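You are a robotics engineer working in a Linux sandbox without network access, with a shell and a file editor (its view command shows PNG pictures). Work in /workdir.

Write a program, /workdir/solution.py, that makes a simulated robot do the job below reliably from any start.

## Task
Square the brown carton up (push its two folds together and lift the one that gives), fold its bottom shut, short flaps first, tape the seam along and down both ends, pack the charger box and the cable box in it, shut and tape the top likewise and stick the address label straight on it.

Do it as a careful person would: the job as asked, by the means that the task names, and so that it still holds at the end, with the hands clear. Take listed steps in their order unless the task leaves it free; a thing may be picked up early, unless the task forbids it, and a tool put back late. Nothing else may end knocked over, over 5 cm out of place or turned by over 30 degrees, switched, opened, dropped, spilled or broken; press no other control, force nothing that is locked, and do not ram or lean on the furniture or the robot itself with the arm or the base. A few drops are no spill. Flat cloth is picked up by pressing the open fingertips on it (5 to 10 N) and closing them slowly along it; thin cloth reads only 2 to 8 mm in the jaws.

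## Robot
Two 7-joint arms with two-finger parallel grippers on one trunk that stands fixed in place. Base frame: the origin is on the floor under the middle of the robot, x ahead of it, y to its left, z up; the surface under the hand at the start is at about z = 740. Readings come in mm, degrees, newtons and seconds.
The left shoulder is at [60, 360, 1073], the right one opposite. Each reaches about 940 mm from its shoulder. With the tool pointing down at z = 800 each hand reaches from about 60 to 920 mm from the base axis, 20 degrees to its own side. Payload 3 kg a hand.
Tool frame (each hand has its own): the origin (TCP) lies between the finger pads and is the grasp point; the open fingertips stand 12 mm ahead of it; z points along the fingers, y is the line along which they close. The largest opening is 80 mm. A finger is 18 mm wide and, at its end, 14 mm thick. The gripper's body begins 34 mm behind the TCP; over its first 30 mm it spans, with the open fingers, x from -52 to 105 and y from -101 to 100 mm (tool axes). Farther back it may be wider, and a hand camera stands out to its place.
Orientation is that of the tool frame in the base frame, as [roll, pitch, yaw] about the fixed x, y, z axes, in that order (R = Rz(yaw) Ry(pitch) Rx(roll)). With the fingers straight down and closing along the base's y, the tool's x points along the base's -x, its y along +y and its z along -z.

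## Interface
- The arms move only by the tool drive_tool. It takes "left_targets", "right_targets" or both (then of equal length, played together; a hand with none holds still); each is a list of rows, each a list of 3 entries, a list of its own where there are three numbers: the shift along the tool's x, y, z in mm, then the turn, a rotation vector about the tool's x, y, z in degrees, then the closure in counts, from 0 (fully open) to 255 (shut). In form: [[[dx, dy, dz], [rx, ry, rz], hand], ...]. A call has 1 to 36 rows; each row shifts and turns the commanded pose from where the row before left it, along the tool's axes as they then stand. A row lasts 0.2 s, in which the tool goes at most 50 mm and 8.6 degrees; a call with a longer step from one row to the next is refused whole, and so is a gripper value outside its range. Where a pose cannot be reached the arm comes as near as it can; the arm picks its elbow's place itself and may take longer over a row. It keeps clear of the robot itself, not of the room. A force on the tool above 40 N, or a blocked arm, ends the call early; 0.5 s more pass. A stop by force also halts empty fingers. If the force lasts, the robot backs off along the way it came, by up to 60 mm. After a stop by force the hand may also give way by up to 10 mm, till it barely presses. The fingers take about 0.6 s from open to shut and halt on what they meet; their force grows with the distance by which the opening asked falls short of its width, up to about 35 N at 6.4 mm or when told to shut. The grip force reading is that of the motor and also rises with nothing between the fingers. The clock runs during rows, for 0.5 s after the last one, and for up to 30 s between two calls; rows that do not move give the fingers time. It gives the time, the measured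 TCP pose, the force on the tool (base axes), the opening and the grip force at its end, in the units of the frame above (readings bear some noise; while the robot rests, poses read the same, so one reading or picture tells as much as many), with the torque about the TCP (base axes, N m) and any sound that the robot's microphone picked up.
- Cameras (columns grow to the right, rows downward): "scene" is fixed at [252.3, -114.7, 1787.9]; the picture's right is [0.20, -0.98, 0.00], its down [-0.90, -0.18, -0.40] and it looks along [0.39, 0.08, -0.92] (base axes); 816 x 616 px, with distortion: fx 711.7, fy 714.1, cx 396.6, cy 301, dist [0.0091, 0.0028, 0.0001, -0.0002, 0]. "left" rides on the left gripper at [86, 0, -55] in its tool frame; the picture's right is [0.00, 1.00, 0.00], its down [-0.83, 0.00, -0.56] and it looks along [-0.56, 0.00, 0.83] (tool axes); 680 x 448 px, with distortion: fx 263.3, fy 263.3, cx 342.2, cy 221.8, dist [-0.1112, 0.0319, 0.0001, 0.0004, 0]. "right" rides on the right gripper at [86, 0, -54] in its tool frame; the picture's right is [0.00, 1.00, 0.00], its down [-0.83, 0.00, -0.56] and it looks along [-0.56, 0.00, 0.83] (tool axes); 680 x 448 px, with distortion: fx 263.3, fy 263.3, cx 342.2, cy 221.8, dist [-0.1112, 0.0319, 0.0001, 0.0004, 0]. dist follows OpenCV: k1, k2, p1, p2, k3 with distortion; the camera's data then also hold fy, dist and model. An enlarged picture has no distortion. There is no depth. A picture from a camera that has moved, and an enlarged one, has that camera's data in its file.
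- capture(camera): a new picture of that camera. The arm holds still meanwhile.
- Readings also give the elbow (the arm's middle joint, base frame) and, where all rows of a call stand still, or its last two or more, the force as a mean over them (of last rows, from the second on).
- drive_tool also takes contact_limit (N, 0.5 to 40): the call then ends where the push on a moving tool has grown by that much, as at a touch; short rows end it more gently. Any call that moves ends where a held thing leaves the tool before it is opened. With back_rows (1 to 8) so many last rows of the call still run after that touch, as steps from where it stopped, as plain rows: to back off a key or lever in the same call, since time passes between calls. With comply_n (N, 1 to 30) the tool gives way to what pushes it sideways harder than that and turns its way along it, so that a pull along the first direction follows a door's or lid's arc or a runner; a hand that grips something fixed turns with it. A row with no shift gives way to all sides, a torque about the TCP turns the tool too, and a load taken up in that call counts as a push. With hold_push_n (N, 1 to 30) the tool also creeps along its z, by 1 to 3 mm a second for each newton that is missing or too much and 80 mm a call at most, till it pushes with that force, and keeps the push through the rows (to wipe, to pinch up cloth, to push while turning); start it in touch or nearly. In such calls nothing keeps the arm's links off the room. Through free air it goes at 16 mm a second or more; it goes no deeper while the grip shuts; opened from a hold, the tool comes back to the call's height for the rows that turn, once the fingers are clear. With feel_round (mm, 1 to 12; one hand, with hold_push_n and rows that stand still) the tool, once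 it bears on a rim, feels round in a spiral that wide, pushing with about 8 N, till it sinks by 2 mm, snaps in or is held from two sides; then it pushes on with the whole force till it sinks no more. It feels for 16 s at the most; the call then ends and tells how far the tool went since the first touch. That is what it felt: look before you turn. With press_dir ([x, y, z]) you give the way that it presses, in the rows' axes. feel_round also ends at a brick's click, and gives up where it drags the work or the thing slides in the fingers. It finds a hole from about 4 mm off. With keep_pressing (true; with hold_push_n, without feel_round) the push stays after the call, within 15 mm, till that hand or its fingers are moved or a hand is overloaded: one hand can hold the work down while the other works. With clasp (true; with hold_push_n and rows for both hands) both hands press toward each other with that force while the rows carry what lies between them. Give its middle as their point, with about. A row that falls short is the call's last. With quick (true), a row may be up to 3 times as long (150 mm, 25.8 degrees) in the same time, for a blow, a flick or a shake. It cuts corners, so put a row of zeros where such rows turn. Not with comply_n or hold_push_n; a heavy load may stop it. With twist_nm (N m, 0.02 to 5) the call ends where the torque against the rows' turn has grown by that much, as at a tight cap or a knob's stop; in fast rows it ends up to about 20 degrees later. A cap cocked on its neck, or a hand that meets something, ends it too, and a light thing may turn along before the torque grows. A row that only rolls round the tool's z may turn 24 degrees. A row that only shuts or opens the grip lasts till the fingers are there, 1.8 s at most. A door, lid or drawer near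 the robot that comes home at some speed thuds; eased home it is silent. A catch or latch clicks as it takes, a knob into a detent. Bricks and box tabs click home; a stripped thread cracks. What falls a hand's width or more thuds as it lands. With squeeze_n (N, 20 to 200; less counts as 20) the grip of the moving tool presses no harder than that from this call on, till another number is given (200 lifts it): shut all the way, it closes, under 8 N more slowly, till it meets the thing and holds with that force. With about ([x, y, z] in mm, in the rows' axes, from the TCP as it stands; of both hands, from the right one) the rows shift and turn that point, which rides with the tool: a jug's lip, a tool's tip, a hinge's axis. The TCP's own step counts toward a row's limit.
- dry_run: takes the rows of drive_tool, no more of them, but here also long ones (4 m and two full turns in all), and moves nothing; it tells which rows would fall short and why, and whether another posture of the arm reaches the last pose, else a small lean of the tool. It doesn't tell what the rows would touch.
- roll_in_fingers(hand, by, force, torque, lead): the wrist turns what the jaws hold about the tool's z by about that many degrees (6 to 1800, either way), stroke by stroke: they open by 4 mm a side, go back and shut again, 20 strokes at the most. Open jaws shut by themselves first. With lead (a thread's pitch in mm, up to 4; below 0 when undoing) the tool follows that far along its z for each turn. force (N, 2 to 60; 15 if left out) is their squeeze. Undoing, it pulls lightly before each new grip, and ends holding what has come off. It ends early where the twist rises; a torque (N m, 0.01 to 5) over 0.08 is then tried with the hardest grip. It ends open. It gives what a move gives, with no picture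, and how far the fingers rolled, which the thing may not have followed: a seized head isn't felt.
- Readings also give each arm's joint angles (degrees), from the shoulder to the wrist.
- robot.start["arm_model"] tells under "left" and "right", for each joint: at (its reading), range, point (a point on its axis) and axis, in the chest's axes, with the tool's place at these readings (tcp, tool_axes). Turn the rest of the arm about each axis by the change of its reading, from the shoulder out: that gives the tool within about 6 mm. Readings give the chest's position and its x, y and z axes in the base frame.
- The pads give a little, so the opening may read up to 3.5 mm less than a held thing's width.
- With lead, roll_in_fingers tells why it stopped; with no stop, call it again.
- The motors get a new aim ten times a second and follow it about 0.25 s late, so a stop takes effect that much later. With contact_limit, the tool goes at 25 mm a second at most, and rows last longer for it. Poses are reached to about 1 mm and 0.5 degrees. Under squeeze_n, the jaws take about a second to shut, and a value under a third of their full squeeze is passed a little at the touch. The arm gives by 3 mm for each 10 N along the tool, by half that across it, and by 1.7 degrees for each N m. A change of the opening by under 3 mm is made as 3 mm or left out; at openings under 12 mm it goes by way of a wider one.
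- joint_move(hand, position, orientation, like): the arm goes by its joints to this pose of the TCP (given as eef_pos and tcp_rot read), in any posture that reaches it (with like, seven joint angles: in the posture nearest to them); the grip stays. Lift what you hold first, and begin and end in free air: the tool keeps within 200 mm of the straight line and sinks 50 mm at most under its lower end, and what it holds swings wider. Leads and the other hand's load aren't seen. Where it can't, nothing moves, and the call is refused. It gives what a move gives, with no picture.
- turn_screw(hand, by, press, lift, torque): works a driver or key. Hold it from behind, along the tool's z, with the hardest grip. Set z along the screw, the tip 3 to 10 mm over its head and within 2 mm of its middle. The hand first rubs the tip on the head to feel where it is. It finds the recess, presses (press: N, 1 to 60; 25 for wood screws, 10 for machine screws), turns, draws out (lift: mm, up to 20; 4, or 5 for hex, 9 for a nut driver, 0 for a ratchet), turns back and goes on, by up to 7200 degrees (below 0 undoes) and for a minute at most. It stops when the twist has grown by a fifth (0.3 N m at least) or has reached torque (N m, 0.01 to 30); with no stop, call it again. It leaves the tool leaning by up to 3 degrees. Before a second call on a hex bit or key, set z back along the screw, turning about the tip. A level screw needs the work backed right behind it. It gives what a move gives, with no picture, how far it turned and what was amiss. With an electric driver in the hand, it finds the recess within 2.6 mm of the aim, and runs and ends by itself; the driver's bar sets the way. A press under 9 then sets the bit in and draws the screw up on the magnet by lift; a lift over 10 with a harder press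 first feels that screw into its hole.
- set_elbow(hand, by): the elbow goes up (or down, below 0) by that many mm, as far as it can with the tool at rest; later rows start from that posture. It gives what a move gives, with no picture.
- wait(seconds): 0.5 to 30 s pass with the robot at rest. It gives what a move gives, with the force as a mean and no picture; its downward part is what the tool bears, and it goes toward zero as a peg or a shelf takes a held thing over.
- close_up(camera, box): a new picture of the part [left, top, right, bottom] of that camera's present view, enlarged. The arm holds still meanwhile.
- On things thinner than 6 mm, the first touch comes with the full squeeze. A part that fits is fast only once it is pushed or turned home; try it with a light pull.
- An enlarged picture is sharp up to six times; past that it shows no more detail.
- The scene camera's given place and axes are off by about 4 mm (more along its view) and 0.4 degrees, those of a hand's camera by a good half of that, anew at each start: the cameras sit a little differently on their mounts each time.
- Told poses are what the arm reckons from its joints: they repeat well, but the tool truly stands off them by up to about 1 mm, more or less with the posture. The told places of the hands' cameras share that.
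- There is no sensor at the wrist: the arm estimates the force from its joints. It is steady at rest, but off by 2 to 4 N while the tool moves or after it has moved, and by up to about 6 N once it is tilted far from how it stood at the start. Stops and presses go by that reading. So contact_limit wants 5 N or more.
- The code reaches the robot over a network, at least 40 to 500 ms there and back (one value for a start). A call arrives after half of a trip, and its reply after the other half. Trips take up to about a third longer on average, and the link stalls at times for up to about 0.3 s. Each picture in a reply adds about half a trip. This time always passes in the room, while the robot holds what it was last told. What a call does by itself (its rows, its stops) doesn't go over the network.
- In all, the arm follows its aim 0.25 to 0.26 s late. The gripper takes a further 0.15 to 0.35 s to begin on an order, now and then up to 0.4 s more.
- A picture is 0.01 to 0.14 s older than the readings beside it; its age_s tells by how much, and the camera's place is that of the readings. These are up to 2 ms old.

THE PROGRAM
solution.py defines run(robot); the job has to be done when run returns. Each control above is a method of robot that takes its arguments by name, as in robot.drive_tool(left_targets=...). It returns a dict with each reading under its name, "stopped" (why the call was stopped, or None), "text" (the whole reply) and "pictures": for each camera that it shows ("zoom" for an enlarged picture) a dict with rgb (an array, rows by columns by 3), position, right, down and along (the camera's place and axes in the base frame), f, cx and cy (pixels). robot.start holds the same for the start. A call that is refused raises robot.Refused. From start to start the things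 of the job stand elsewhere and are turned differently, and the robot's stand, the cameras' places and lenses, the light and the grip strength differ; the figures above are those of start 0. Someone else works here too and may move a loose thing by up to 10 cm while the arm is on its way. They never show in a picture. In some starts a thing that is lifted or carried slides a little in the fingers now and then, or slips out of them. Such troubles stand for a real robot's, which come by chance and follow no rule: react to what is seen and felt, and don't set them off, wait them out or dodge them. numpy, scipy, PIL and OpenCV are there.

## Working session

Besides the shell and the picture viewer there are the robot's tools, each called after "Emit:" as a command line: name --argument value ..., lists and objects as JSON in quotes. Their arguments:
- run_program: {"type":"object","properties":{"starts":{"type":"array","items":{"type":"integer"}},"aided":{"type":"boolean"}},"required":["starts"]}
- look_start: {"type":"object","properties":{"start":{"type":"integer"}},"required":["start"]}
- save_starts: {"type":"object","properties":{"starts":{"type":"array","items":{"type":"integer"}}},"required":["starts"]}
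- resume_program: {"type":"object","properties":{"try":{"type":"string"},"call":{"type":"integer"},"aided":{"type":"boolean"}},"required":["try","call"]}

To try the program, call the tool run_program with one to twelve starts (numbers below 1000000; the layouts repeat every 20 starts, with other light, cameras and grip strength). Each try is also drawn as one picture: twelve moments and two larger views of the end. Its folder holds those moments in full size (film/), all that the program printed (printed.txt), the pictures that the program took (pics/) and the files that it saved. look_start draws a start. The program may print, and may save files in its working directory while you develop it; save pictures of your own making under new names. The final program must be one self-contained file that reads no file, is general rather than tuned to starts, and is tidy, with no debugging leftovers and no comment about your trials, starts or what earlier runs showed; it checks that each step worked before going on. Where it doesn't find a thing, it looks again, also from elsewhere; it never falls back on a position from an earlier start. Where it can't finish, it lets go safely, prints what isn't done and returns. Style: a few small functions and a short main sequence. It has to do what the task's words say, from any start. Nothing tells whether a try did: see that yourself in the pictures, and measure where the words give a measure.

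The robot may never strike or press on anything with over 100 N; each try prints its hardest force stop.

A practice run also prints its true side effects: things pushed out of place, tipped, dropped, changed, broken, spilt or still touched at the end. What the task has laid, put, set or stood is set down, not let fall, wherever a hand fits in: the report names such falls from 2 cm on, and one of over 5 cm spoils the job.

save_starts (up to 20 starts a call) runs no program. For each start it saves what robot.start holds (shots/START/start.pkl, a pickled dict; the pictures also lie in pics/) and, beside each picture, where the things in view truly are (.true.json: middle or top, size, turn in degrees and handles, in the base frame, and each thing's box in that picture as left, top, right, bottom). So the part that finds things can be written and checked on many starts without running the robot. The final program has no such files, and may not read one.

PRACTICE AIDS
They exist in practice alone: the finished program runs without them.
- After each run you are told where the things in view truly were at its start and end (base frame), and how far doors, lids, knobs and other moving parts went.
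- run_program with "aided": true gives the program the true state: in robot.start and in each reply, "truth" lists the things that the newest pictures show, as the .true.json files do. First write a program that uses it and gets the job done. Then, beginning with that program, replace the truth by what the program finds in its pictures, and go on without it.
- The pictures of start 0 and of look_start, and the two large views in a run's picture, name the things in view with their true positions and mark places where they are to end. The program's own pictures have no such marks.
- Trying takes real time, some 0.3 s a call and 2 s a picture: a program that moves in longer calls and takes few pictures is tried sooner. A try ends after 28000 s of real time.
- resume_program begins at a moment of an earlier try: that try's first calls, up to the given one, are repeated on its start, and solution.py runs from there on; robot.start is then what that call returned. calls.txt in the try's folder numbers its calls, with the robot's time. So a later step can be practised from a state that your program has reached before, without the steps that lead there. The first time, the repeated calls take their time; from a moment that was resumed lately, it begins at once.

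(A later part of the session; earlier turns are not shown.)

```bash
cd /workdir; cat dev/p/1_base.py dev/p/2_truth.py
```

```text
"""Squares up, tapes, packs, shuts and labels the brown carton.

Lengths are in mm, angles in degrees, forces in N, all in the base frame.
A pose is a pair (position of the TCP, rotation matrix of the tool).
"""
import cv2
import numpy as np
from scipy.optimize import minimize
from scipy.spatial.transform import Rotation

X, Y, Z = np.eye(3)
HANDS = {'left': 1, 'right': -1}
TABLE = 740.0
DOWN = np.diag([-1.0, 1.0, -1.0])
HOME = {'left': np.array([430.0, 330.0, 1120.0]), 'right': np.array([430.0, -380.0, 1120.0])}

# The carton: half its inner length and width, its card, its flaps, and how far the
# hinges of the long and the short flaps lie from the middle of the walls.
HALF_LENGTH, HALF_WIDTH, CARD, FLAP = 100.0, 70.0, 3.0, 71.0
LONG_HINGE, SHORT_HINGE = 50.5, 47.0
BOTTOM_UP, TOP_UP = LONG_HINGE + FLAP - 0.7, LONG_HINGE + CARD  # height of the walls' middle
BOXES = {'charger': (85.0, 52.0, 36.0), 'cable': (100.0, 48.0, 26.0)}
GUN_GRIP = np.array([-50.0, -16.0, 27.0])  # in the frame of the lying gun
ROLLER, ROLLER_RADIUS = np.array([-192.0, -35.5, 0.0]), 11.0  # in the tool frame
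LABEL_LENGTH, LABEL_WIDTH, LABEL_TAB, FEEDER_HEIGHT = 114.0, 76.0, 37.0, 75.0


class Hitch(Exception):
    """A step did not go as it should."""


# ---------------------------------------------------------------- geometry

def sin(angle):
    return np.sin(np.radians(angle))


def cos(angle):
    return np.cos(np.radians(angle))


def wrap(angle, period=360):
    return (angle + period / 2) % period - period / 2


def heading(angle):
    return np.array([cos(angle), sin(angle), 0.0])


def spin(axis, angle):
    return Rotation.from_rotvec(np.asarray(axis) * angle, degrees=True).as_matrix()


def turn_between(start, end):
    return Rotation.from_matrix(start.T @ end).as_rotvec(degrees=True)


def tool_pose(point, fingers, camera, at=(0, 0, 0)):
    """The pose with the tool's z and x along the given ways and its point `at` on `point`."""
    side = np.cross(fingers, camera)
    side /= np.linalg.norm(side)
    axes = np.column_stack([np.cross(side, fingers), side, fingers])
    return point - axes @ at, axes


def shifted(pose, by):
    return pose[0] + by, pose[1]


def lean_and_roll(hand, axes):
    """Splits a tool's turn from DOWN into a lean and a roll (camera inward is positive)."""
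    across = np.cross(-Z, axes[:, 2])
    size = np.linalg.norm(across)
    lean = across / max(size, 1e-9) * np.degrees(np.arctan2(size, -axes[2, 2]))
    camera = spin(lean, -1) @ axes[:, 0]
    return lean, np.degrees(np.arctan2(-HANDS[hand] * camera[1], -camera[0]))


class Place:
    """Where a thing stands on the table: u is its long way, v points to the left of that."""

    def __init__(self, x, y, yaw, *shape):
        self.x, self.y, self.yaw, self.shape = x, y, yaw, shape
        self.u, self.v = heading(yaw), heading(yaw + 90)

    def at(self, along=0.0, across=0.0, up=0.0):
        return np.array([self.x, self.y, TABLE + up]) + along * self.u + across * self.v

    def distance(self, other):
        return np.hypot(self.x - other.x, self.y - other.y)

    def facing(self, yaw):
        """The same place of a thing with like ends, with u the way that is nearer to yaw."""
        return Place(self.x, self.y, yaw + wrap(self.yaw - yaw, 180), *self.shape)


# Where the work is done: in easy reach of both arms, in front of the things at the back.
FLAT_STATION = Place(468, -110, -100)
FLAP_STATION = Place(505, -40, 80)
TAPE_STATION = Place(520, -40, 8)
LABEL_STATION = Place(490, -130, 0)
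PARKING = (Place(420, 262, 180), Place(545, 262, 180))
HOLD = -55.0  # where along the seam the left hand holds the flaps down
LEAD, TRAIL = 107.0, 35.0  # the gun's tilt with the roller ahead of the hand, and behind it
ASIDE = 20.0  # how far to the side of the seam the label's middle goes


# ---------------------------------------------------------------- arms

class Arms:
    """Drives both hands along poses and keeps the last readings."""

    def __init__(self, robot):
        self.robot, self.reply, self.heard = robot, robot.start, ''
        self.aim = {hand: self.pose(hand) for hand in HANDS}
        self.gap = {hand: 80.0 for hand in HANDS}

    def pose(self, hand):
        axes = Rotation.from_euler('xyz', self.reply[hand + '_tcp_rot'], degrees=True)
        return np.array(self.reply[hand + '_eef_pos']), axes.as_matrix()

    def opening(self, hand):
        return self.reply[hand + '_opening']

    def move(self, step=45.0, turn=8.0, rest=0, gap=None, touch=None, **paths):
        """Goes through a pose or a list of poses for each hand named, the hands in step."""
        paths = {hand: [self.aim[hand]] + (path if isinstance(path, list) else [path])
                 for hand, path in paths.items()}
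        rows = {hand: [] for hand in paths}
        for leg in range(1, max(map(len, paths.values()))):
            ends = {hand: (path + path[-1:] * leg)[leg - 1:leg + 1] for hand, path in paths.items()}
            count = int(np.ceil(max(max(np.linalg.norm(b[0] - a[0]) / step,
                                        np.linalg.norm(turn_between(a[1], b[1])) / turn, 0.5)
                                    for a, b in ends.values())))
            for hand, (a, b) in ends.items():
                rows[hand] += [(a[0] + (b[0] - a[0]) * part, a[1] @ spin(turn_between(a[1], b[1]), part))
                               for part in np.arange(1, count + 1) / count]
        for hand in rows:
            rows[hand] += rows[hand][-1:] * rest
            self.gap[hand] = self.gap[hand] if gap is None else gap
        self.heard = ''
        for first in range(0, len(rows[hand]), 36):
            if self.drive({hand: poses[first:first + 36] for hand, poses in rows.items()}, touch):
                return True
        return False

    def drive(self, rows, touch):
        """One call of drive_tool. Tells whether it ended at the touch asked for."""
        order = {} if touch is None else {'contact_limit': touch}
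        for hand, poses in rows.items():
            closure = int(round(255 * (1 - self.gap[hand] / 80)))
            order[hand + '_targets'] = [
                [(a[1].T @ (b[0] - a[0])).tolist(), turn_between(a[1], b[1]).tolist(), closure]
                for a, b in zip([self.aim[hand]] + poses, poses)]
        self.reply = self.robot.drive_tool(**order)
        self.aim.update({hand: poses[-1] for hand, poses in rows.items()})
        lines = self.reply['text'].split('\n')
        self.heard += ' '.join(line for line in lines if line.startswith('heard'))
        trouble = self.reply['stopped'] or ' '.join(line for line in lines if 'short by' in line)
        if trouble:
            self.aim = {hand: self.pose(hand) for hand in HANDS}
            if touch is None or 'contact' not in trouble:
                raise Hitch(trouble)
        return bool(trouble)

    def fly(self, gap=None, step=45.0, **goals):
        """Goes through free air, each wrist rolling the way round that its joint allows."""
        ends, count = {}, 1
        for hand, (point, axes) in goals.items():
            lean, roll = lean_and_roll(hand, self.aim[hand][1])
            joint = self.reply[hand + '_joint angles'][6]
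            start = np.r_[self.aim[hand][0], lean, joint + wrap(roll - joint)]
            lean, roll = lean_and_roll(hand, axes)
            way = np.r_[point, lean, wrap(roll + 55) - 55] - start
            ends[hand] = start, way
            count = max(count, np.linalg.norm(way[:3]) / step, np.linalg.norm(way[3:]) / 7.9)
        parts = np.linspace(0, 1, int(np.ceil(count)) + 1)[1:, None]
        self.move(gap=gap, **{
            hand: [(s[:3], spin(s[3:6], 1) @ spin(Z, HANDS[hand] * s[6]) @ DOWN) for s in start + parts * way]
            for hand, (start, way) in ends.items()})

    def both(self, pairs, **how):
        """Moves through a list of (left pose, right pose)."""
        return self.move(left=[pair[0] for pair in pairs], right=[pair[1] for pair in pairs], **how)

    def jaws(self, hand, gap):
        self.move(gap=gap, rest=4, **{hand: self.aim[hand]})

    def home(self, *hands):
        self.fly(**{hand: (HOME[hand], DOWN) for hand in hands or HANDS})


# ---------------------------------------------------------------- DEV: truth-based looking
import pickle
VIEW = {'flat': (10, 450), 'tube': (140, 400), 'open': (50, 420), 'shut': (50, 380), 'gun': (50, 330),
        'label': (75, 230), 'charger': (30, 270), 'cable': (25, 270)}
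COUNT = [0]


def view_pose(point, height):
    return point + np.array([86 - 0.35 * height, 0, height - 55]), DOWN


def true_place(T, kind, guess=None, middle=0):
    def yaw(t): return t['yaw']
    if kind in BOXES:
        t = T[kind + ' box']; return Place(*t['centre'][:2], t['yaw'] + 90, *BOXES[kind])
    if kind == 'gun':
        t = T['red tape gun']; return Place(*t['centre'][:2], t['yaw'])
    if kind == 'label':
        t = T['address label']; return Place(*t['centre'][:2], t['yaw'] + 90)
    t = T['brown carton']
    if kind == 'flat':
        p = np.array(t['centre']) + 70 * heading(t['yaw']); return Place(p[0], p[1], t['yaw'])
    th = [T[n]['now'] if n != 'back wall' else 180 - T[n]['now'] for n in ('left wall', 'right wall', 'back wall') if n in T][0]
    if kind == 'tube':
        return Place(*t['centre'][:2], t['yaw'], th)
    c = np.array(T['back wall']['centre']) / 2 + np.array(t['centre']) / 2 if 'back wall' in T else np.array(T['left wall']['centre']) / 2 + np.array(T['right wall']['centre']) / 2
    e = 'bottom' if middle > 100 else 'top'
    def mean(ns):
        a = [T[f'{n} {e} flap']['now'] for n in ns if f'{n} {e} flap' in T]; return float(np.mean(a)) if a else 90.0
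    return Place(c[0], c[1], t['yaw'], mean(('front', 'back')), mean(('left', 'right')), th).facing(guess.yaw)


def shoot(arms, hand, tag):
    r = arms.robot.capture(camera=hand); T = {t['name'].replace('brown carton ', ''): t for t in r['truth']}
    COUNT[0] += 1
    pickle.dump(dict(pic=r['pictures'][hand], truth=T, tag=tag, hand=hand), open(f"look_{r['clock']:06.1f}_{tag[0]}.pkl", 'wb'))
    return T


def locate(arms, hand, kind, guess, middle=0.0):
    up, height = VIEW[kind]
    goal = view_pose(guess.at(up=up + middle), height)
    arms.fly(**{hand: goal})
    p = true_place(shoot(arms, hand, (kind, (guess.x, guess.y, guess.yaw) + tuple(guess.shape), middle)), kind, guess, middle)
    print(f"t{arms.reply['clock']:.0f} {kind} {p.x:.0f},{p.y:.0f},{p.yaw:.0f}", *[f'{v:.0f}' for v in p.shape])
    return p


def survey(arms):
    arms.fly(left=view_pose(np.array([620.0, 130, TABLE]), 520), right=view_pose(np.array([620.0, -400, TABLE]), 520))
    T = shoot(arms, 'left', ('survey',)); T.update(shoot(arms, 'right', ('survey',)))
    arms.home('right')
    return {'carton' if k == 'flat' else k: true_place(T, k) for k in ('flat', 'gun', 'label', 'charger', 'cable')}
```

```bash
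cd /workdir; cat dev/p/3_steps.py dev/p/4_main.py
```

```text
# ---------------------------------------------------------------- the two small boxes

def pick_box(arms, box, offset, pitch):
    """Takes a box by its top edges, `offset` along it, and lifts it. The camera is on its u side."""
    length, width, height = box.shape
    grasp = tool_pose(box.at(offset, 0, height - (6 if pitch == 0 else -1)),
                      box.u * sin(pitch) - Z * cos(pitch), box.u)
    arms.fly(left=shifted(grasp, 110 * Z), gap=min(80, width + 24))
    arms.move(left=[shifted(grasp, 25 * Z), grasp], step=20)
    arms.jaws('left', 0)
    if abs(arms.opening('left') - width) > 6:
        raise Hitch('the box is not in the jaws')
    arms.move(left=shifted(grasp, 130 * Z), step=25)
    return grasp


def grasp_room(box, offset, label):
    """How far the hand's body and camera would stay from the label feeder at this grasp."""
    points = [box.at(offset + side, across) for side in (-19, 19) for across in (-101, -60, 60, 101)]
    points += [box.at(offset + 107), box.at(offset - 52)]
    local = np.array([[(p - label.at(14)) @ label.u, (p - label.at(14)) @ label.v] for p in points])
    return (np.abs(local) - [72, 60]).max(axis=1).min()


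def park_box(arms, name, seen, spot):
    box = locate(arms, 'left', name, seen[name])
    options = [(Place(box.x, box.y, box.yaw + flip, *box.shape), offset)
               for flip in (0, 180) for offset in (0, -15, 15, -30, 30)]
    box, offset = max(options, key=lambda o: min(grasp_room(*o, seen['label']), 25)
                      - abs(o[1]) / 10 - 12 * o[0].u[0])
    grasp = pick_box(arms, box, offset, 0)
    rest = tool_pose(spot.at(offset, 0, grasp[0][2] - TABLE + 0.5), -Z, spot.u)
    arms.fly(left=shifted(rest, 130 * Z))
    arms.move(left=[shifted(rest, 15 * Z), shifted(rest, 7 * Z), rest], step=25)
    arms.jaws('left', min(80, box.shape[1] + 20))
    arms.move(left=shifted(rest, 130 * Z))
    seen[name] = Place(spot.x, spot.y, spot.yaw, *box.shape)


def clear_the_middle(arms, seen):
    """Parks both boxes at the left, first the one whose spot is freer."""
    names = list(BOXES)
    first, spot = max(((i, j) for i in (0, 1) for j in (0, 1)),
                      key=lambda o: seen[names[1 - o[0]]].distance(PARKING[o[1]]))
    attempt(arms, park_box, names[first], seen, PARKING[spot])
    attempt(arms, park_box, names[1 - first], seen, PARKING[1 - spot])


def pack_box(arms, name, seen, below):
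    """Lays a box crosswise in the carton, on what is `below` mm high there.

    The hand's body stays above the rim, so a box that has to go deeper is held by one
    end, slanting, and is let go when its other end is down.
    """
    carton = seen['carton'] = locate(arms, 'left', 'open', seen['carton'], TOP_UP)
    box = locate(arms, 'left', name, seen[name]).facing(180)
    length, width, height = box.shape
    floor = TOP_UP - SHORT_HINGE + CARD / 2 + below
    level = max(floor + height + 2, TOP_UP + SHORT_HINGE - 33)
    reach = length - 10 if below == 0 else length / 2 + 22
    slant = next(a for a in range(40) if reach * sin(a) + (height + 2) * cos(a) >= level - floor - 0.01)
    pick_box(arms, box, length / 2 - reach, slant + 6)
    rest = tool_pose(carton.at(0, -10, level), carton.v * sin(6) - Z * cos(6), carton.v)
    arms.move(left=shifted(arms.aim['left'], 130 * Z))
    arms.fly(left=shifted(rest, 200 * Z))
    arms.move(left=[shifted(rest, 40 * Z), shifted(rest, 20 * Z), shifted(rest, 8 * Z), rest], step=25, rest=1)
    arms.jaws('left', width + 14)
    arms.move(left=shifted(rest, 170 * Z), step=30)
    return height


# ---------------------------------------------------------------- squaring and turning the carton

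def drag(arms, place, goal, height):
    """Slides the carton over the table under the right hand's open fingertips."""
    turn = wrap(goal.yaw - place.yaw)
    camera = 255 + wrap(place.yaw + 90 + turn / 2 - 255, 180) - turn / 2
    start = tool_pose(place.at(up=height + 6), -Z, heading(camera))
    middle = shifted(start, goal.at() - place.at())
    end = middle[0], spin(Z, turn) @ middle[1]
    arms.fly(right=shifted(start, 100 * Z), gap=80)
    arms.move(right=[shifted(start, 16 * Z), shifted(start, 8 * Z), start], step=30)
    arms.move(right=[middle, end], step=15, turn=4, rest=1)
    arms.move(right=shifted(end, 100 * Z))


def bring_flat_carton(arms, seen):
    for _ in range(4):
        flat = seen['carton'] = locate(arms, 'right', 'flat', seen['carton'])
        if flat.distance(FLAT_STATION) < 15 and abs(wrap(flat.yaw - FLAT_STATION.yaw)) < 5:
            return flat
        drag(arms, flat, FLAT_STATION, 12)
    raise Hitch('the flat carton does not follow the fingers')


def square_up(arms, seen):
    """Pushes the two folds together and lifts the right one, far past square, so that it stays."""
    flat = bring_flat_carton(arms, seen)
    u, left_fold, hinge, edge = flat.u, flat.at(-170), flat.at(30, up=CARD), (-9, 0, 12)

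    def stop(push, up=1.8):
        return tool_pose(left_fold + u * push + Z * up, u * sin(3) - Z * cos(3), -u, edge)

    def lift(angle, push):
        fold = hinge + (2 * HALF_WIDTH - push) * (u * cos(angle) + Z * sin(angle))
        return tool_pose(fold + Z * np.interp(angle, [2, 12], [0.8, 0]), -Z, u, edge)

    def opened(angle):
        push = np.interp(angle, [8, 25], [11, 3])
        if angle > 48:  # the left hand gives way to the rising wall
            push = min(push, (59 * cos(angle) - 3) / sin(angle) - 39 if angle < 100 else -56 - (angle - 100) * 12)
        return (stop(max(push, -170), np.interp(angle, [100, 110], [1.8, 100])),
                lift(angle, np.interp(angle, [8, 25, 45, 60, 100, 125], [11, 6, 6, 8, 8, 2])))

    arms.fly(left=stop(-12, 120), right=shifted(lift(2, -12), 120 * Z), gap=50)
    arms.both([(stop(-12), lift(2, -12))], step=25, rest=1)
    arms.both([(stop(11), lift(2, 11))], step=3, rest=1)
    angles = np.interp(np.arange(1, 41), [0, 8, 16, 24, 32, 40], [2, 16, 45, 80, 110, 133])
    arms.both([opened(angle) for angle in angles[:24]])
    arms.both([opened(angle) for angle in angles[24:]])
    arms.robot.wait(seconds=8)
    arms.move(right=[lift(angle, np.interp(angle, [90, 120], [-4, 0])) for angle in np.linspace(130, 78, 14)])
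    arms.both([(stop(-170, 260), shifted(arms.aim['right'], 70 * u + 110 * Z))])
    arms.home('left')
    front = flat.at(-70)
    tube = seen['carton'] = locate(arms, 'right', 'tube', Place(front[0], front[1], flat.yaw, 90))
    if abs(tube.shape[0] - 90) > 15:
        raise Hitch('the carton does not stay square')


def tip_over(arms, start, end, axis, half, outline, rolls, leans, skew=0.0):
    """Clasps the carton between the fingertips of both hands and turns it about `axis`.

    The clasp goes from `start` to above `end`. `outline` holds the carton's corners as seen
    from the clasp; `rolls` and `leans` are the hands' first and last roll and lean.
    """
    def clasp(point, part, gap):
        turn = spin(axis, part * (rolls[1] - rolls[0]))
        lean = np.interp(part, [0, 1], leans)
        turn = turn @ spin(np.cross(axis, Z), skew)
        camera = turn @ spin(axis, rolls[0]) @ Z
        return [tool_pose(point + side * axis * (half + gap + 9 * abs(sin(lean))),
                          -side * turn @ axis * cos(lean) - camera * sin(lean), camera, (0, 0, 12))
                for side in (1, -1)]

    def carried(part, lift):
        point = start + (end - start) * part
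        point[2] = TABLE + lift - min((spin(axis, part * (rolls[1] - rolls[0])) @ c)[2] for c in outline)
        return point

    left, right = clasp(start + 130 * Z, 0, 60)
    arms.fly(left=left, right=right, gap=50)
    arms.both([clasp(start, 0, 40), clasp(start, 0, 12)], step=30)
    arms.both([clasp(start, 0, -6)], step=4, rest=1)
    arms.both([clasp(carried(part, 8), part, -6) for part in np.linspace(0, 1, 1 + abs(rolls[1] - rolls[0]) // 5)])
    arms.both([clasp(carried(1, -1), 1, -6)], step=4, rest=1)
    arms.both([clasp(carried(1, -1), 1, 12)], step=6)
    arms.both([clasp(carried(1, 20), 1, 60), clasp(carried(1, 170), 1, 90)])
    arms.home()


def stand_bottom_up(arms, seen):
    tube = seen['carton']
    skew = 90 - tube.shape[0]
    grip = tube.at(97 * sin(skew) / cos(skew), -15, 100)
    outline = [tube.v * (along + 15) + Z * (up - 100) for along in (-122, 122) for up in (0, 143)]
    end = FLAP_STATION.at() - tube.v * 28
    end += tube.u * ((grip - end) @ tube.u)
    tip_over(arms, grip, end, -tube.u, HALF_LENGTH + CARD, outline, (-15, 75), (15, 15), skew)
    middle = end - tube.v * 28
    seen['carton'] = locate(arms, 'left', 'open', Place(middle[0], middle[1], tube.yaw + 180, 0, 0), BOTTOM_UP)


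def turn_over(arms, seen):
    carton = seen['carton'] = locate(arms, 'left', 'shut', seen['carton'], BOTTOM_UP)
    outline = [carton.u * along + Z * (up - 105) for along in (-103, 103) for up in (0, BOTTOM_UP + TOP_UP)]
    tip_over(arms, carton.at(up=105), carton.at(), carton.v, HALF_WIDTH + CARD, outline, (-180, 0), (-15, 15))
    seen['carton'] = locate(arms, 'left', 'open', Place(carton.x, carton.y, carton.yaw, 0, 0), TOP_UP)


# ---------------------------------------------------------------- flaps

def on_flap(hinge, out, angle, radius, off=0.0):
    """A point `off` outside a flap's inner face; the flap's angle is 0 upright and 90 shut."""
    return hinge + radius * (Z * cos(angle) - out * sin(angle)) + off * (out * cos(angle) + Z * sin(angle))


def fingertip(point, out, tilt, edge):
    """The pose of a hand that leans outward by `tilt`, with an edge of its fingertips on `point`."""
    return tool_pose(point, -out * sin(tilt) - Z * cos(tilt), out * cos(tilt) - Z * sin(tilt), (edge, 0, 12))


def hinges(carton, middle, long):
    """For the left hand and the right: the middle of its flap's hinge, and the way out from there."""
    out, half, up = (carton.v, HALF_WIDTH, LONG_HINGE) if long else (carton.u, HALF_LENGTH, SHORT_HINGE)
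    return [(carton.at(up=middle + up) + side * half * out, side * out) for side in (1, -1)]


def spread_flaps(arms, seen, middle, long):
    """Bends two opposite flaps outward, so that they stay out of the way."""
    carton, far = seen['carton'], -95 if long else -60

    def pair(angle, radius, tilt, off):
        return [fingertip(on_flap(hinge, out, angle, radius, off), out, tilt, 9)
                for hinge, out in hinges(carton, middle, long)]

    left, right = pair(0, 150, 35, 40)
    arms.fly(left=left, right=right, gap=0)
    arms.both([pair(0, 100, 35, -15), pair(0, 50, 35, -22)], step=30)
    arms.both([pair(angle, 50, np.interp(angle, [-90, -20], [5, 35]), np.interp(angle, [-30, 0], [0, -15]))
               for angle in np.linspace(0, far, 9)[1:]] + [pair(far + 35, 60, 5, -5), pair(-30, 170, 5, 0)])
    arms.home()
    carton = seen['carton'] = locate(arms, 'left', 'open', carton, middle)
    if carton.shape[0 if long else 1] > far / 4:
        raise Hitch('the flaps do not stay open')


def fold_short_flaps(arms, seen, middle):
    """Folds the short flaps in, far past shut, so that they stay shut."""
    carton = seen['carton'] = locate(arms, 'left', 'open', seen['carton'], middle)
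    first = min(carton.shape[1], 0) - 12

    def pair(angle, lift=0.0):
        def point(hinge, out):
            if angle < 0:
                return on_flap(hinge, out, angle, FLAP, CARD) - 20 * Z
            return on_flap(hinge, out, angle, np.interp(angle, [80, 100], [50, 32]), CARD)
        return [fingertip(point(hinge, out) + lift * Z, out, np.interp(angle, [90, 140], [10, 0]),
                          np.interp(angle, [75, 85], [-9, 9])) for hinge, out in hinges(carton, middle, False)]

    left, right = pair(first, 90)
    arms.fly(left=left, right=right, gap=0)
    arms.both([pair(first)], step=30)
    arms.both([pair(angle) for angle in np.r_[np.arange(first + 9, 165, 9.3), 168]], rest=13)
    arms.both([pair(150), pair(120), pair(90, 5), pair(30, 90)])
    arms.home()


def swing(arms, seen, middle, goal):
    """Pinches a spread long flap with the right hand and slides the carton round to `goal`."""
    carton = locate(arms, 'left', 'open', seen['carton'], middle)
    arms.home('left')
    hinge, out = hinges(carton, middle, True)[1]
    point = on_flap(hinge, out, carton.shape[0], 54, CARD / 2)
    up = on_flap(0, out, carton.shape[0], 1)
    grasp = tool_pose(point, -up, -carton.u)
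    arms.fly(right=shifted(grasp, 60 * up + 60 * Z), gap=50)
    arms.move(right=[shifted(grasp, 50 * up), grasp], step=25)
    arms.jaws('right', 0)
    if not 1 < arms.opening('right') < 7:
        raise Hitch('the flap is not in the jaws')
    turn = wrap(goal.yaw - carton.yaw)
    arms.move(rest=1, right=[(carton.at(up=1) + (goal.at() - carton.at()) * part
                              + spin(Z, turn * part) @ (point - carton.at()), spin(Z, turn * part) @ grasp[1])
                             for part in np.linspace(0, 1, 14)[1:]])
    arms.jaws('right', 50)
    pose = shifted(arms.aim['right'], -50 * arms.aim['right'][1][:, 2])
    arms.move(right=[pose, shifted(pose, 90 * Z)])
    arms.home('right')
    seen['carton'] = locate(arms, 'left', 'open', Place(goal.x, goal.y, goal.yaw, *carton.shape), middle)
    if abs(wrap(seen['carton'].yaw - goal.yaw)) > 8 or seen['carton'].distance(goal) > 25:
        raise Hitch('the carton did not follow the hand')


def on_top(carton, middle, along, across, up, side=1):
    """The pose of a fingertip on the shut flaps, the hand leaning far out to its side."""
    return fingertip(carton.at(along, across, middle + TOP_UP + up), side * carton.v, 55, 9)


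def fold_long_flaps(arms, seen, middle):
    """Shuts the long flaps and leaves the left hand pressing on the seam."""
    carton = seen['carton']
    first = carton.shape[0] - 12

    def pair(angle, gap=0.0, lift=0.0):
        poses = []
        for (hinge, out), last in zip(hinges(carton, middle, True), (48, 34)):
            hinge = hinge + HOLD * carton.u
            point = (on_flap(hinge, out, angle, FLAP, CARD) - 20 * Z if angle < 0 else
                     on_flap(hinge, out, angle, np.interp(angle, [0, 40, 90], [51, 49, last]), CARD))
            poses.append(fingertip(point + gap * out + lift * Z, out, np.interp(angle, [0, 80], [0, 55]),
                                   np.interp(angle, [40, 65], [-9, 9])))
        return poses

    left, right = pair(first, 15, 100)
    arms.fly(left=left, right=right, gap=0)
    arms.both([pair(first, 15)], step=30)
    arms.both([pair(angle) for angle in np.linspace(first, 92, 16)])
    arms.move(left=[on_top(carton, middle, HOLD, across, up) for across, up in ((22, 2), (-8, 2), (-8, -6))],
              right=on_top(carton, middle, HOLD, -36, -3, -1), step=8, rest=1)
    arms.move(right=[on_top(carton, middle, HOLD, -50, 20, -1), on_top(carton, middle, HOLD, -140, 130, -1)])
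    arms.home('right')


# ---------------------------------------------------------------- tape

def gun_grasp(gun, up=0.0):
    return tool_pose(gun.at(*GUN_GRIP) + up * Z, -Z, -gun.u)


def pick_gun(arms, seen):
    gun = seen['gun'] = locate(arms, 'right', 'gun', seen['gun'])
    arms.fly(right=gun_grasp(gun, 90), gap=70)
    arms.move(right=[gun_grasp(gun, 40), gun_grasp(gun)], step=15)
    arms.jaws('right', 0)
    if abs(arms.opening('right') - 22) > 4:
        raise Hitch('the tape gun is not in the jaws')
    arms.move(right=[gun_grasp(gun, 15), gun_grasp(gun, 40), gun_grasp(gun, 270)], step=30)


def put_gun_down(arms, place):
    arms.move(right=gun_grasp(place, 270), step=35, turn=6)
    arms.move(right=[gun_grasp(place, up) for up in (40, 20, 10, 5, 1)], step=30, rest=1)
    arms.jaws('right', 70)
    arms.move(right=gun_grasp(place, 150))
    arms.home('right')


def roller_pose(carton, top, along, down, face, tilt, press=0.0, pull=0.0, gap=0.0):
    """The hand's pose that sets the gun's roller on the carton, allowing for the arm's give.

    `face` is the angle of the surface's normal: 0 on the far wall, 90 on top, 180 on the
    near wall. `tilt` is the angle from the way of travel along the top up to the gun's handle.
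    """
    normal = carton.u * cos(face) + Z * sin(face)
    travel = Z * cos(face) - carton.u * sin(face)
    handle = Z * sin(tilt) - carton.u * cos(tilt)
    roller = carton.at(along, 0, top - down) + normal * (ROLLER_RADIUS + gap)
    point, axes = tool_pose(roller, carton.v, handle, ROLLER)
    force, lever = press * normal - pull * travel, roller - point
    return point - 0.2 * force - 2.97e-5 * np.cross(np.cross(lever, force), lever), axes


def lay_tape(arms, carton, middle):
    """Rolls one strip up the far wall, along the seam and down the near wall, and cuts it."""
    top, end, drop = middle + TOP_UP - 0.5, HALF_LENGTH + CARD, 52

    def roll(*poses, step=10):
        arms.move(right=[roller_pose(carton, top, *pose) for pose in poses], step=step, turn=4, rest=1)
        return arms.heard

    arms.move(right=shifted(roller_pose(carton, top, end, -70, 0, LEAD, 0, 0, 20), -170 * carton.v), step=35, turn=6)
    roll((end, -70, 0, LEAD, 0, 0, 20), (end, drop, 0, LEAD, 0, 0, 18), step=30)
    heard = [roll((end, drop, 0, LEAD, 0, 0, 3), (end, drop, 0, LEAD, 10, 0), step=6),
             roll((end, drop - 10, 0, LEAD, 10, 3), (end, 8, 0, LEAD, 10, 3),
                  *[(end, 2, face, LEAD, 8, 3) for face in (0, 22, 45, 68)],
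                  (end - 3, 0, 90, LEAD, 11, 3), (HOLD + 103, 0, 90, LEAD, 11, 3))]
    arms.move(step=15, left=[on_top(carton, middle, *spot) for spot in
                             ((HOLD, -8, 15), (HOLD, 50, 15), (-10, 52, 12), (-10, 52, -6))])
    roll(*[(HOLD + 103, 0, 90, tilt, 3, 0) for tilt in np.linspace(LEAD, TRAIL, 13)])
    heard += [roll((HOLD + 98, 0, 90, TRAIL, 12, 3), (8 - end, 0, 90, TRAIL, 12, 3)),
              roll(*[(-end, 2, face, TRAIL, 10, 3) for face in (112, 135, 158, 180)],
                   (-end, 10, 180, TRAIL, 12, 3), (-end, drop, 180, TRAIL, 12, 3))]
    cut = roll((-end, drop, 180, 55, 6, 0))
    roll((-end, drop, 180, 55, 0, 0, 20), (-end, -60, 180, 70, 0, 0, 45), step=25)
    arms.move(right=shifted(roller_pose(carton, top, -60, -70, 180, 90), -200 * carton.v), step=35, turn=6)
    print('   tape', heard, cut, arms.heard)
    return 'snap' not in ''.join(heard) and all('rip' in part for part in heard[1:])


def tape_seam(arms, seen, middle):
    carton = seen['carton']
    attempt(arms, pick_gun, seen)
    sound = lay_tape(arms, carton, middle)
    arms.move(left=[on_top(carton, middle, -10, 60, 30), on_top(carton, middle, -10, 160, 150)])
    put_gun_down(arms, seen['gun'])
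    arms.home('left')


# ---------------------------------------------------------------- label

def pick_label(arms, seen):
    """Pinches the end that stands out from the feeder, bending it up about its crease."""
    label = seen['label'] = locate(arms, 'left', 'label', seen['label'])
    fingers = label.u * cos(40) - Z * sin(40)
    crease = label.at(LABEL_TAB - LABEL_LENGTH / 2, 0, FEEDER_HEIGHT + 1)
    grasp = tool_pose(crease - 32 * fingers, fingers, label.v)
    back = shifted(grasp, -25 * label.u)
    arms.fly(left=shifted(back, 130 * Z), gap=66)
    arms.move(left=shifted(back, 30 * Z))
    arms.move(left=[back, grasp], step=10)
    arms.jaws('left', 0)
    arms.move(left=[shifted(grasp, 25 * Z - 15 * label.u), shifted(grasp, 170 * Z - 50 * label.u)], step=15)


def stick_label(arms, seen):
    """Lays the label along the seam while the right hand holds the carton, and presses it down."""
    carton = seen['carton'] = locate(arms, 'right', 'shut', seen['carton'], TOP_UP)
    top = 2 * TOP_UP
    if carton.distance(LABEL_STATION) > 25:
        drag(arms, carton, LABEL_STATION, top + 2)
        carton = seen['carton'] = locate(arms, 'right', 'shut', LABEL_STATION, TOP_UP)
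    arms.fly(right=on_top(carton, TOP_UP, 70, -70, 90, -1), gap=0)
    arms.move(right=[on_top(carton, TOP_UP, 70, -55, up, -1) for up in (15, 5, -4)], step=25)
    pick_label(arms, seen)

    def lay(along, up, slope):
        fingers = carton.u * cos(slope) - Z * sin(slope)
        return tool_pose(carton.at(along - LABEL_LENGTH / 2, ASIDE, top + up) - 32 * fingers, fingers, carton.v)

    arms.fly(left=lay(66, 130, 42), step=30)
    arms.move(left=lay(66, 70, 42), step=20, rest=2)
    arms.move(left=[lay(64, 55, 44), lay(48, 30, 55), lay(38, 0, 62)], step=5, rest=2)
    arms.jaws('left', 14)
    arms.move(left=[lay(14, 3, 62), lay(0, 3, 62)], step=4)
    arms.move(left=lay(0, 60, 62))
    arms.move(right=[on_top(carton, TOP_UP, 70, -60, 25, -1), on_top(carton, TOP_UP, 70, -170, 150, -1)])

    def press(along, up):
        return tool_pose(carton.at(along, ASIDE, top + up), -Z, -carton.u, (0, 0, 12))

    arms.fly(left=press(45, 40), gap=36)
    arms.move(left=[press(along, up) for along in (45, 22, 0, -22, -45) for up in (10, 1, -3.5, -3.5, 10)], step=12)
    arms.move(left=press(-45, 150))
    arms.home()


def attempt(arms, step, *details):
    return step(arms, *details)


def run(robot):
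    arms = Arms(robot)
    seen = survey(arms)
    clear_the_middle(arms, seen)
    arms.home('left')
    square_up(arms, seen)
    stand_bottom_up(arms, seen)
    spread_flaps(arms, seen, BOTTOM_UP, True)
    fold_short_flaps(arms, seen, BOTTOM_UP)
    swing(arms, seen, BOTTOM_UP, TAPE_STATION)
    fold_long_flaps(arms, seen, BOTTOM_UP)
    tape_seam(arms, seen, BOTTOM_UP)
    turn_over(arms, seen)
    spread_flaps(arms, seen, TOP_UP, True)
    swing(arms, seen, TOP_UP, FLAP_STATION)
    spread_flaps(arms, seen, TOP_UP, False)
    below = pack_box(arms, 'charger', seen, 0)
    pack_box(arms, 'cable', seen, below)
    fold_short_flaps(arms, seen, TOP_UP)
    swing(arms, seen, TOP_UP, TAPE_STATION)
    fold_long_flaps(arms, seen, TOP_UP)
    tape_seam(arms, seen, TOP_UP)
    stick_label(arms, seen)
```

```bash
cd /workdir; cat dev/mock.py
```

```text
"""offline reach check: python mock.py layout..."""
import sys,re,json,glob,inspect; sys.path.insert(0,'/workdir/dev')
import numpy as np, aik
np.set_printoptions(precision=0,suppress=True,linewidth=200)
src=''.join(open('/workdir/dev/p/'+f).read() for f in ('1_base.py','2_truth.py','3_steps.py','4_main.py'))
G={}; exec(compile(src,'sol','exec'),G); Rot=G['Rotation']; Place=G['Place']
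GUN={2:(757,-575,15),3:(680,-640,-10),6:(680,-550,10),7:(700,-520,5),9:(690,-480,15),10:(600,-520,25),13:(600,-500,15),14:(700,-470,25),15:(720,-440,-12),16:(640,-530,0),18:(716,-436,-3)}
HAND=np.array([[x,y,z] for x in(-19,19) for y in(-101,-50,0,50,101) for z in(-41,-110)]+[[-52,y,z] for y in(-16,16) for z in(-46,-83)]+[[95,y,-49] for y in(-13,13)]+[[107,y,-68] for y in(-13,13)])
class R:
    def __init__(s,n):
        s.P={'left':(np.array([500.,250,1050]),G['DOWN']),'right':(np.array([550.,-250,1020]),G['DOWN'])}; s.q={h:np.array([5,-10,7,135,3,55,10.]) for h in s.P}; s.t=0; s.log={}; s.open={'left':80,'right':80}
        T={}
        for f in glob.glob(f'/workdir/shots/{n}/pics/*.true.json'):
            for v in json.load(open(f)).values():
                if isinstance(v,list): T.update({t['name'].replace('brown carton ',''):t for t in v if isinstance(t,dict)})
        if 'red tape gun' not in T: T['red tape gun']=dict(centre=GUN[n][:2],yaw=GUN[n][2])
        if 'brown carton' not in T: t=T['inside']; T['brown carton']=dict(centre=np.array(t.get('centre',t.get('top')))-44*G['heading'](t['yaw']-90),yaw=t['yaw'])
        s.seen={'carton' if k=='flat' else k:G['true_place'](T,k) for k in ('flat','gun','label','charger','cable')}
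        s.start=s.rep()
    def rep(s):
        r=dict(clock=s.t,stopped=None,text='')
        st=[f.function for f in inspect.stack(0)]
        for h,(p,M) in s.P.items():
            r[h+'_eef_pos']=p; r[h+'_tcp_rot']=Rot.from_matrix(M).as_euler('xyz',degrees=True); r[h+'_joint angles']=s.q[h]; r[h+'_force']=[0,0,0]; r[h+'_torque']=[0,0,0]
            r[h+'_opening']=50 if 'pick_box' in st else 3 if 'swing' in st else 22
        return r
    def wait(s,seconds): s.t+=seconds; return s.rep()
    def drive_tool(s,**k):
        st=[f for f in inspect.stack(0) if f.filename=='sol' and f.function not in('drive','move','both','fly','jaws','attempt','run','home','roll')]
        key=(st[-1].function if st else 'run',s.stage)
        for h in s.P:
            rows=k.get(h+'_targets',[]); assert len(rows)<=36
            for i,(d,w,g) in enumerate(rows):
                assert np.linalg.norm(d)<=50 and np.linalg.norm(w)<=8.6,(key,d,w)
                p,M=s.P[h]; s.P[h]=p,M=p+M@d,M@Rot.from_rotvec(w,degrees=True).as_matrix()
                if i%2==0 or i==len(rows)-1:
                    q,m,E,W=aik.allik(h,p,M,3); ok=(abs(q[:,4])<150)&(E[:,2]>1050)&(E[:,1]*G['HANDS'][h]>100)&(abs(q[:,0])<130)&(abs(q[:,2])<130)&(abs(q[:,6]-s.q[h][6])<70)
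                    if ok.any():
                        j=np.argmax(np.where(ok,np.minimum(m,30)-0.15*abs(q-s.q[h]).max(1),-1e3)); s.q[h]=q[j]; mm=m[ok].max()
                    else: mm=-1
                    pts=p+HAND@M.T; L=s.seen['label']; d=pts-L.at(12); fd=(np.abs(np.c_[d@L.u,d@L.v,pts[:,2]-740])-[72,60,76]).max(1).min()
                    e=s.log.setdefault(key+(h,),[99,None,999,999,999])
                    if mm<e[0]: e[0],e[1]=mm,(st[0].lineno if st else 0,p,s.q[h])
                    e[2]=min(e[2],pts[:,2].min()-740); e[3]=min(e[3],fd); e[4]=min(e[4],(765+.65*(pts[:,2]-740)-pts[:,0])[pts[:,1]<100].min(initial=999))
        s.t+=0.2*max(len(v) for v in k.values() if isinstance(v,list))+0.8
        return s.rep()
def locate(arms,hand,kind,guess,middle=0):
    up,height=G['VIEW'][kind]; arms.fly(**{hand:G['view_pose'](guess.at(up=up+middle),height)})
    st=[f for f in inspect.stack(0)]; fn=[f.function for f in st]
    if kind=='flat' and getattr(arms,'dr',0): return G['FLAT_STATION']
    if kind=='flat': arms.dr=1
    if 'spread_flaps' in fn: return Place(guess.x,guess.y,guess.yaw,-45,0 if st[1].frame.f_locals['long'] else -28)
    return guess
G['locate']=locate
def go(n,verbose):
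    r=R(n); r.stage=0; G['survey']=lambda a:dict(r.seen)
    t=G['turn_over']
    def to(*a): r.stage=1; return t(*a)
    G['turn_over']=to; G['print']=lambda *a:None; G['run'](r); G['turn_over']=t
    print('layout',n,'time',int(r.t))
    for k,e in r.log.items():
        if verbose or e[0]<12 or e[3]<10 or e[4]<0: print(' ',*k,f'm{e[0]:.0f}',*e[1],f'tab{e[2]:.0f} feed{e[3]:.0f} board{e[4]:.0f}')
for n in sys.argv[2:]: go(int(n),sys.argv[1]=='v')
```

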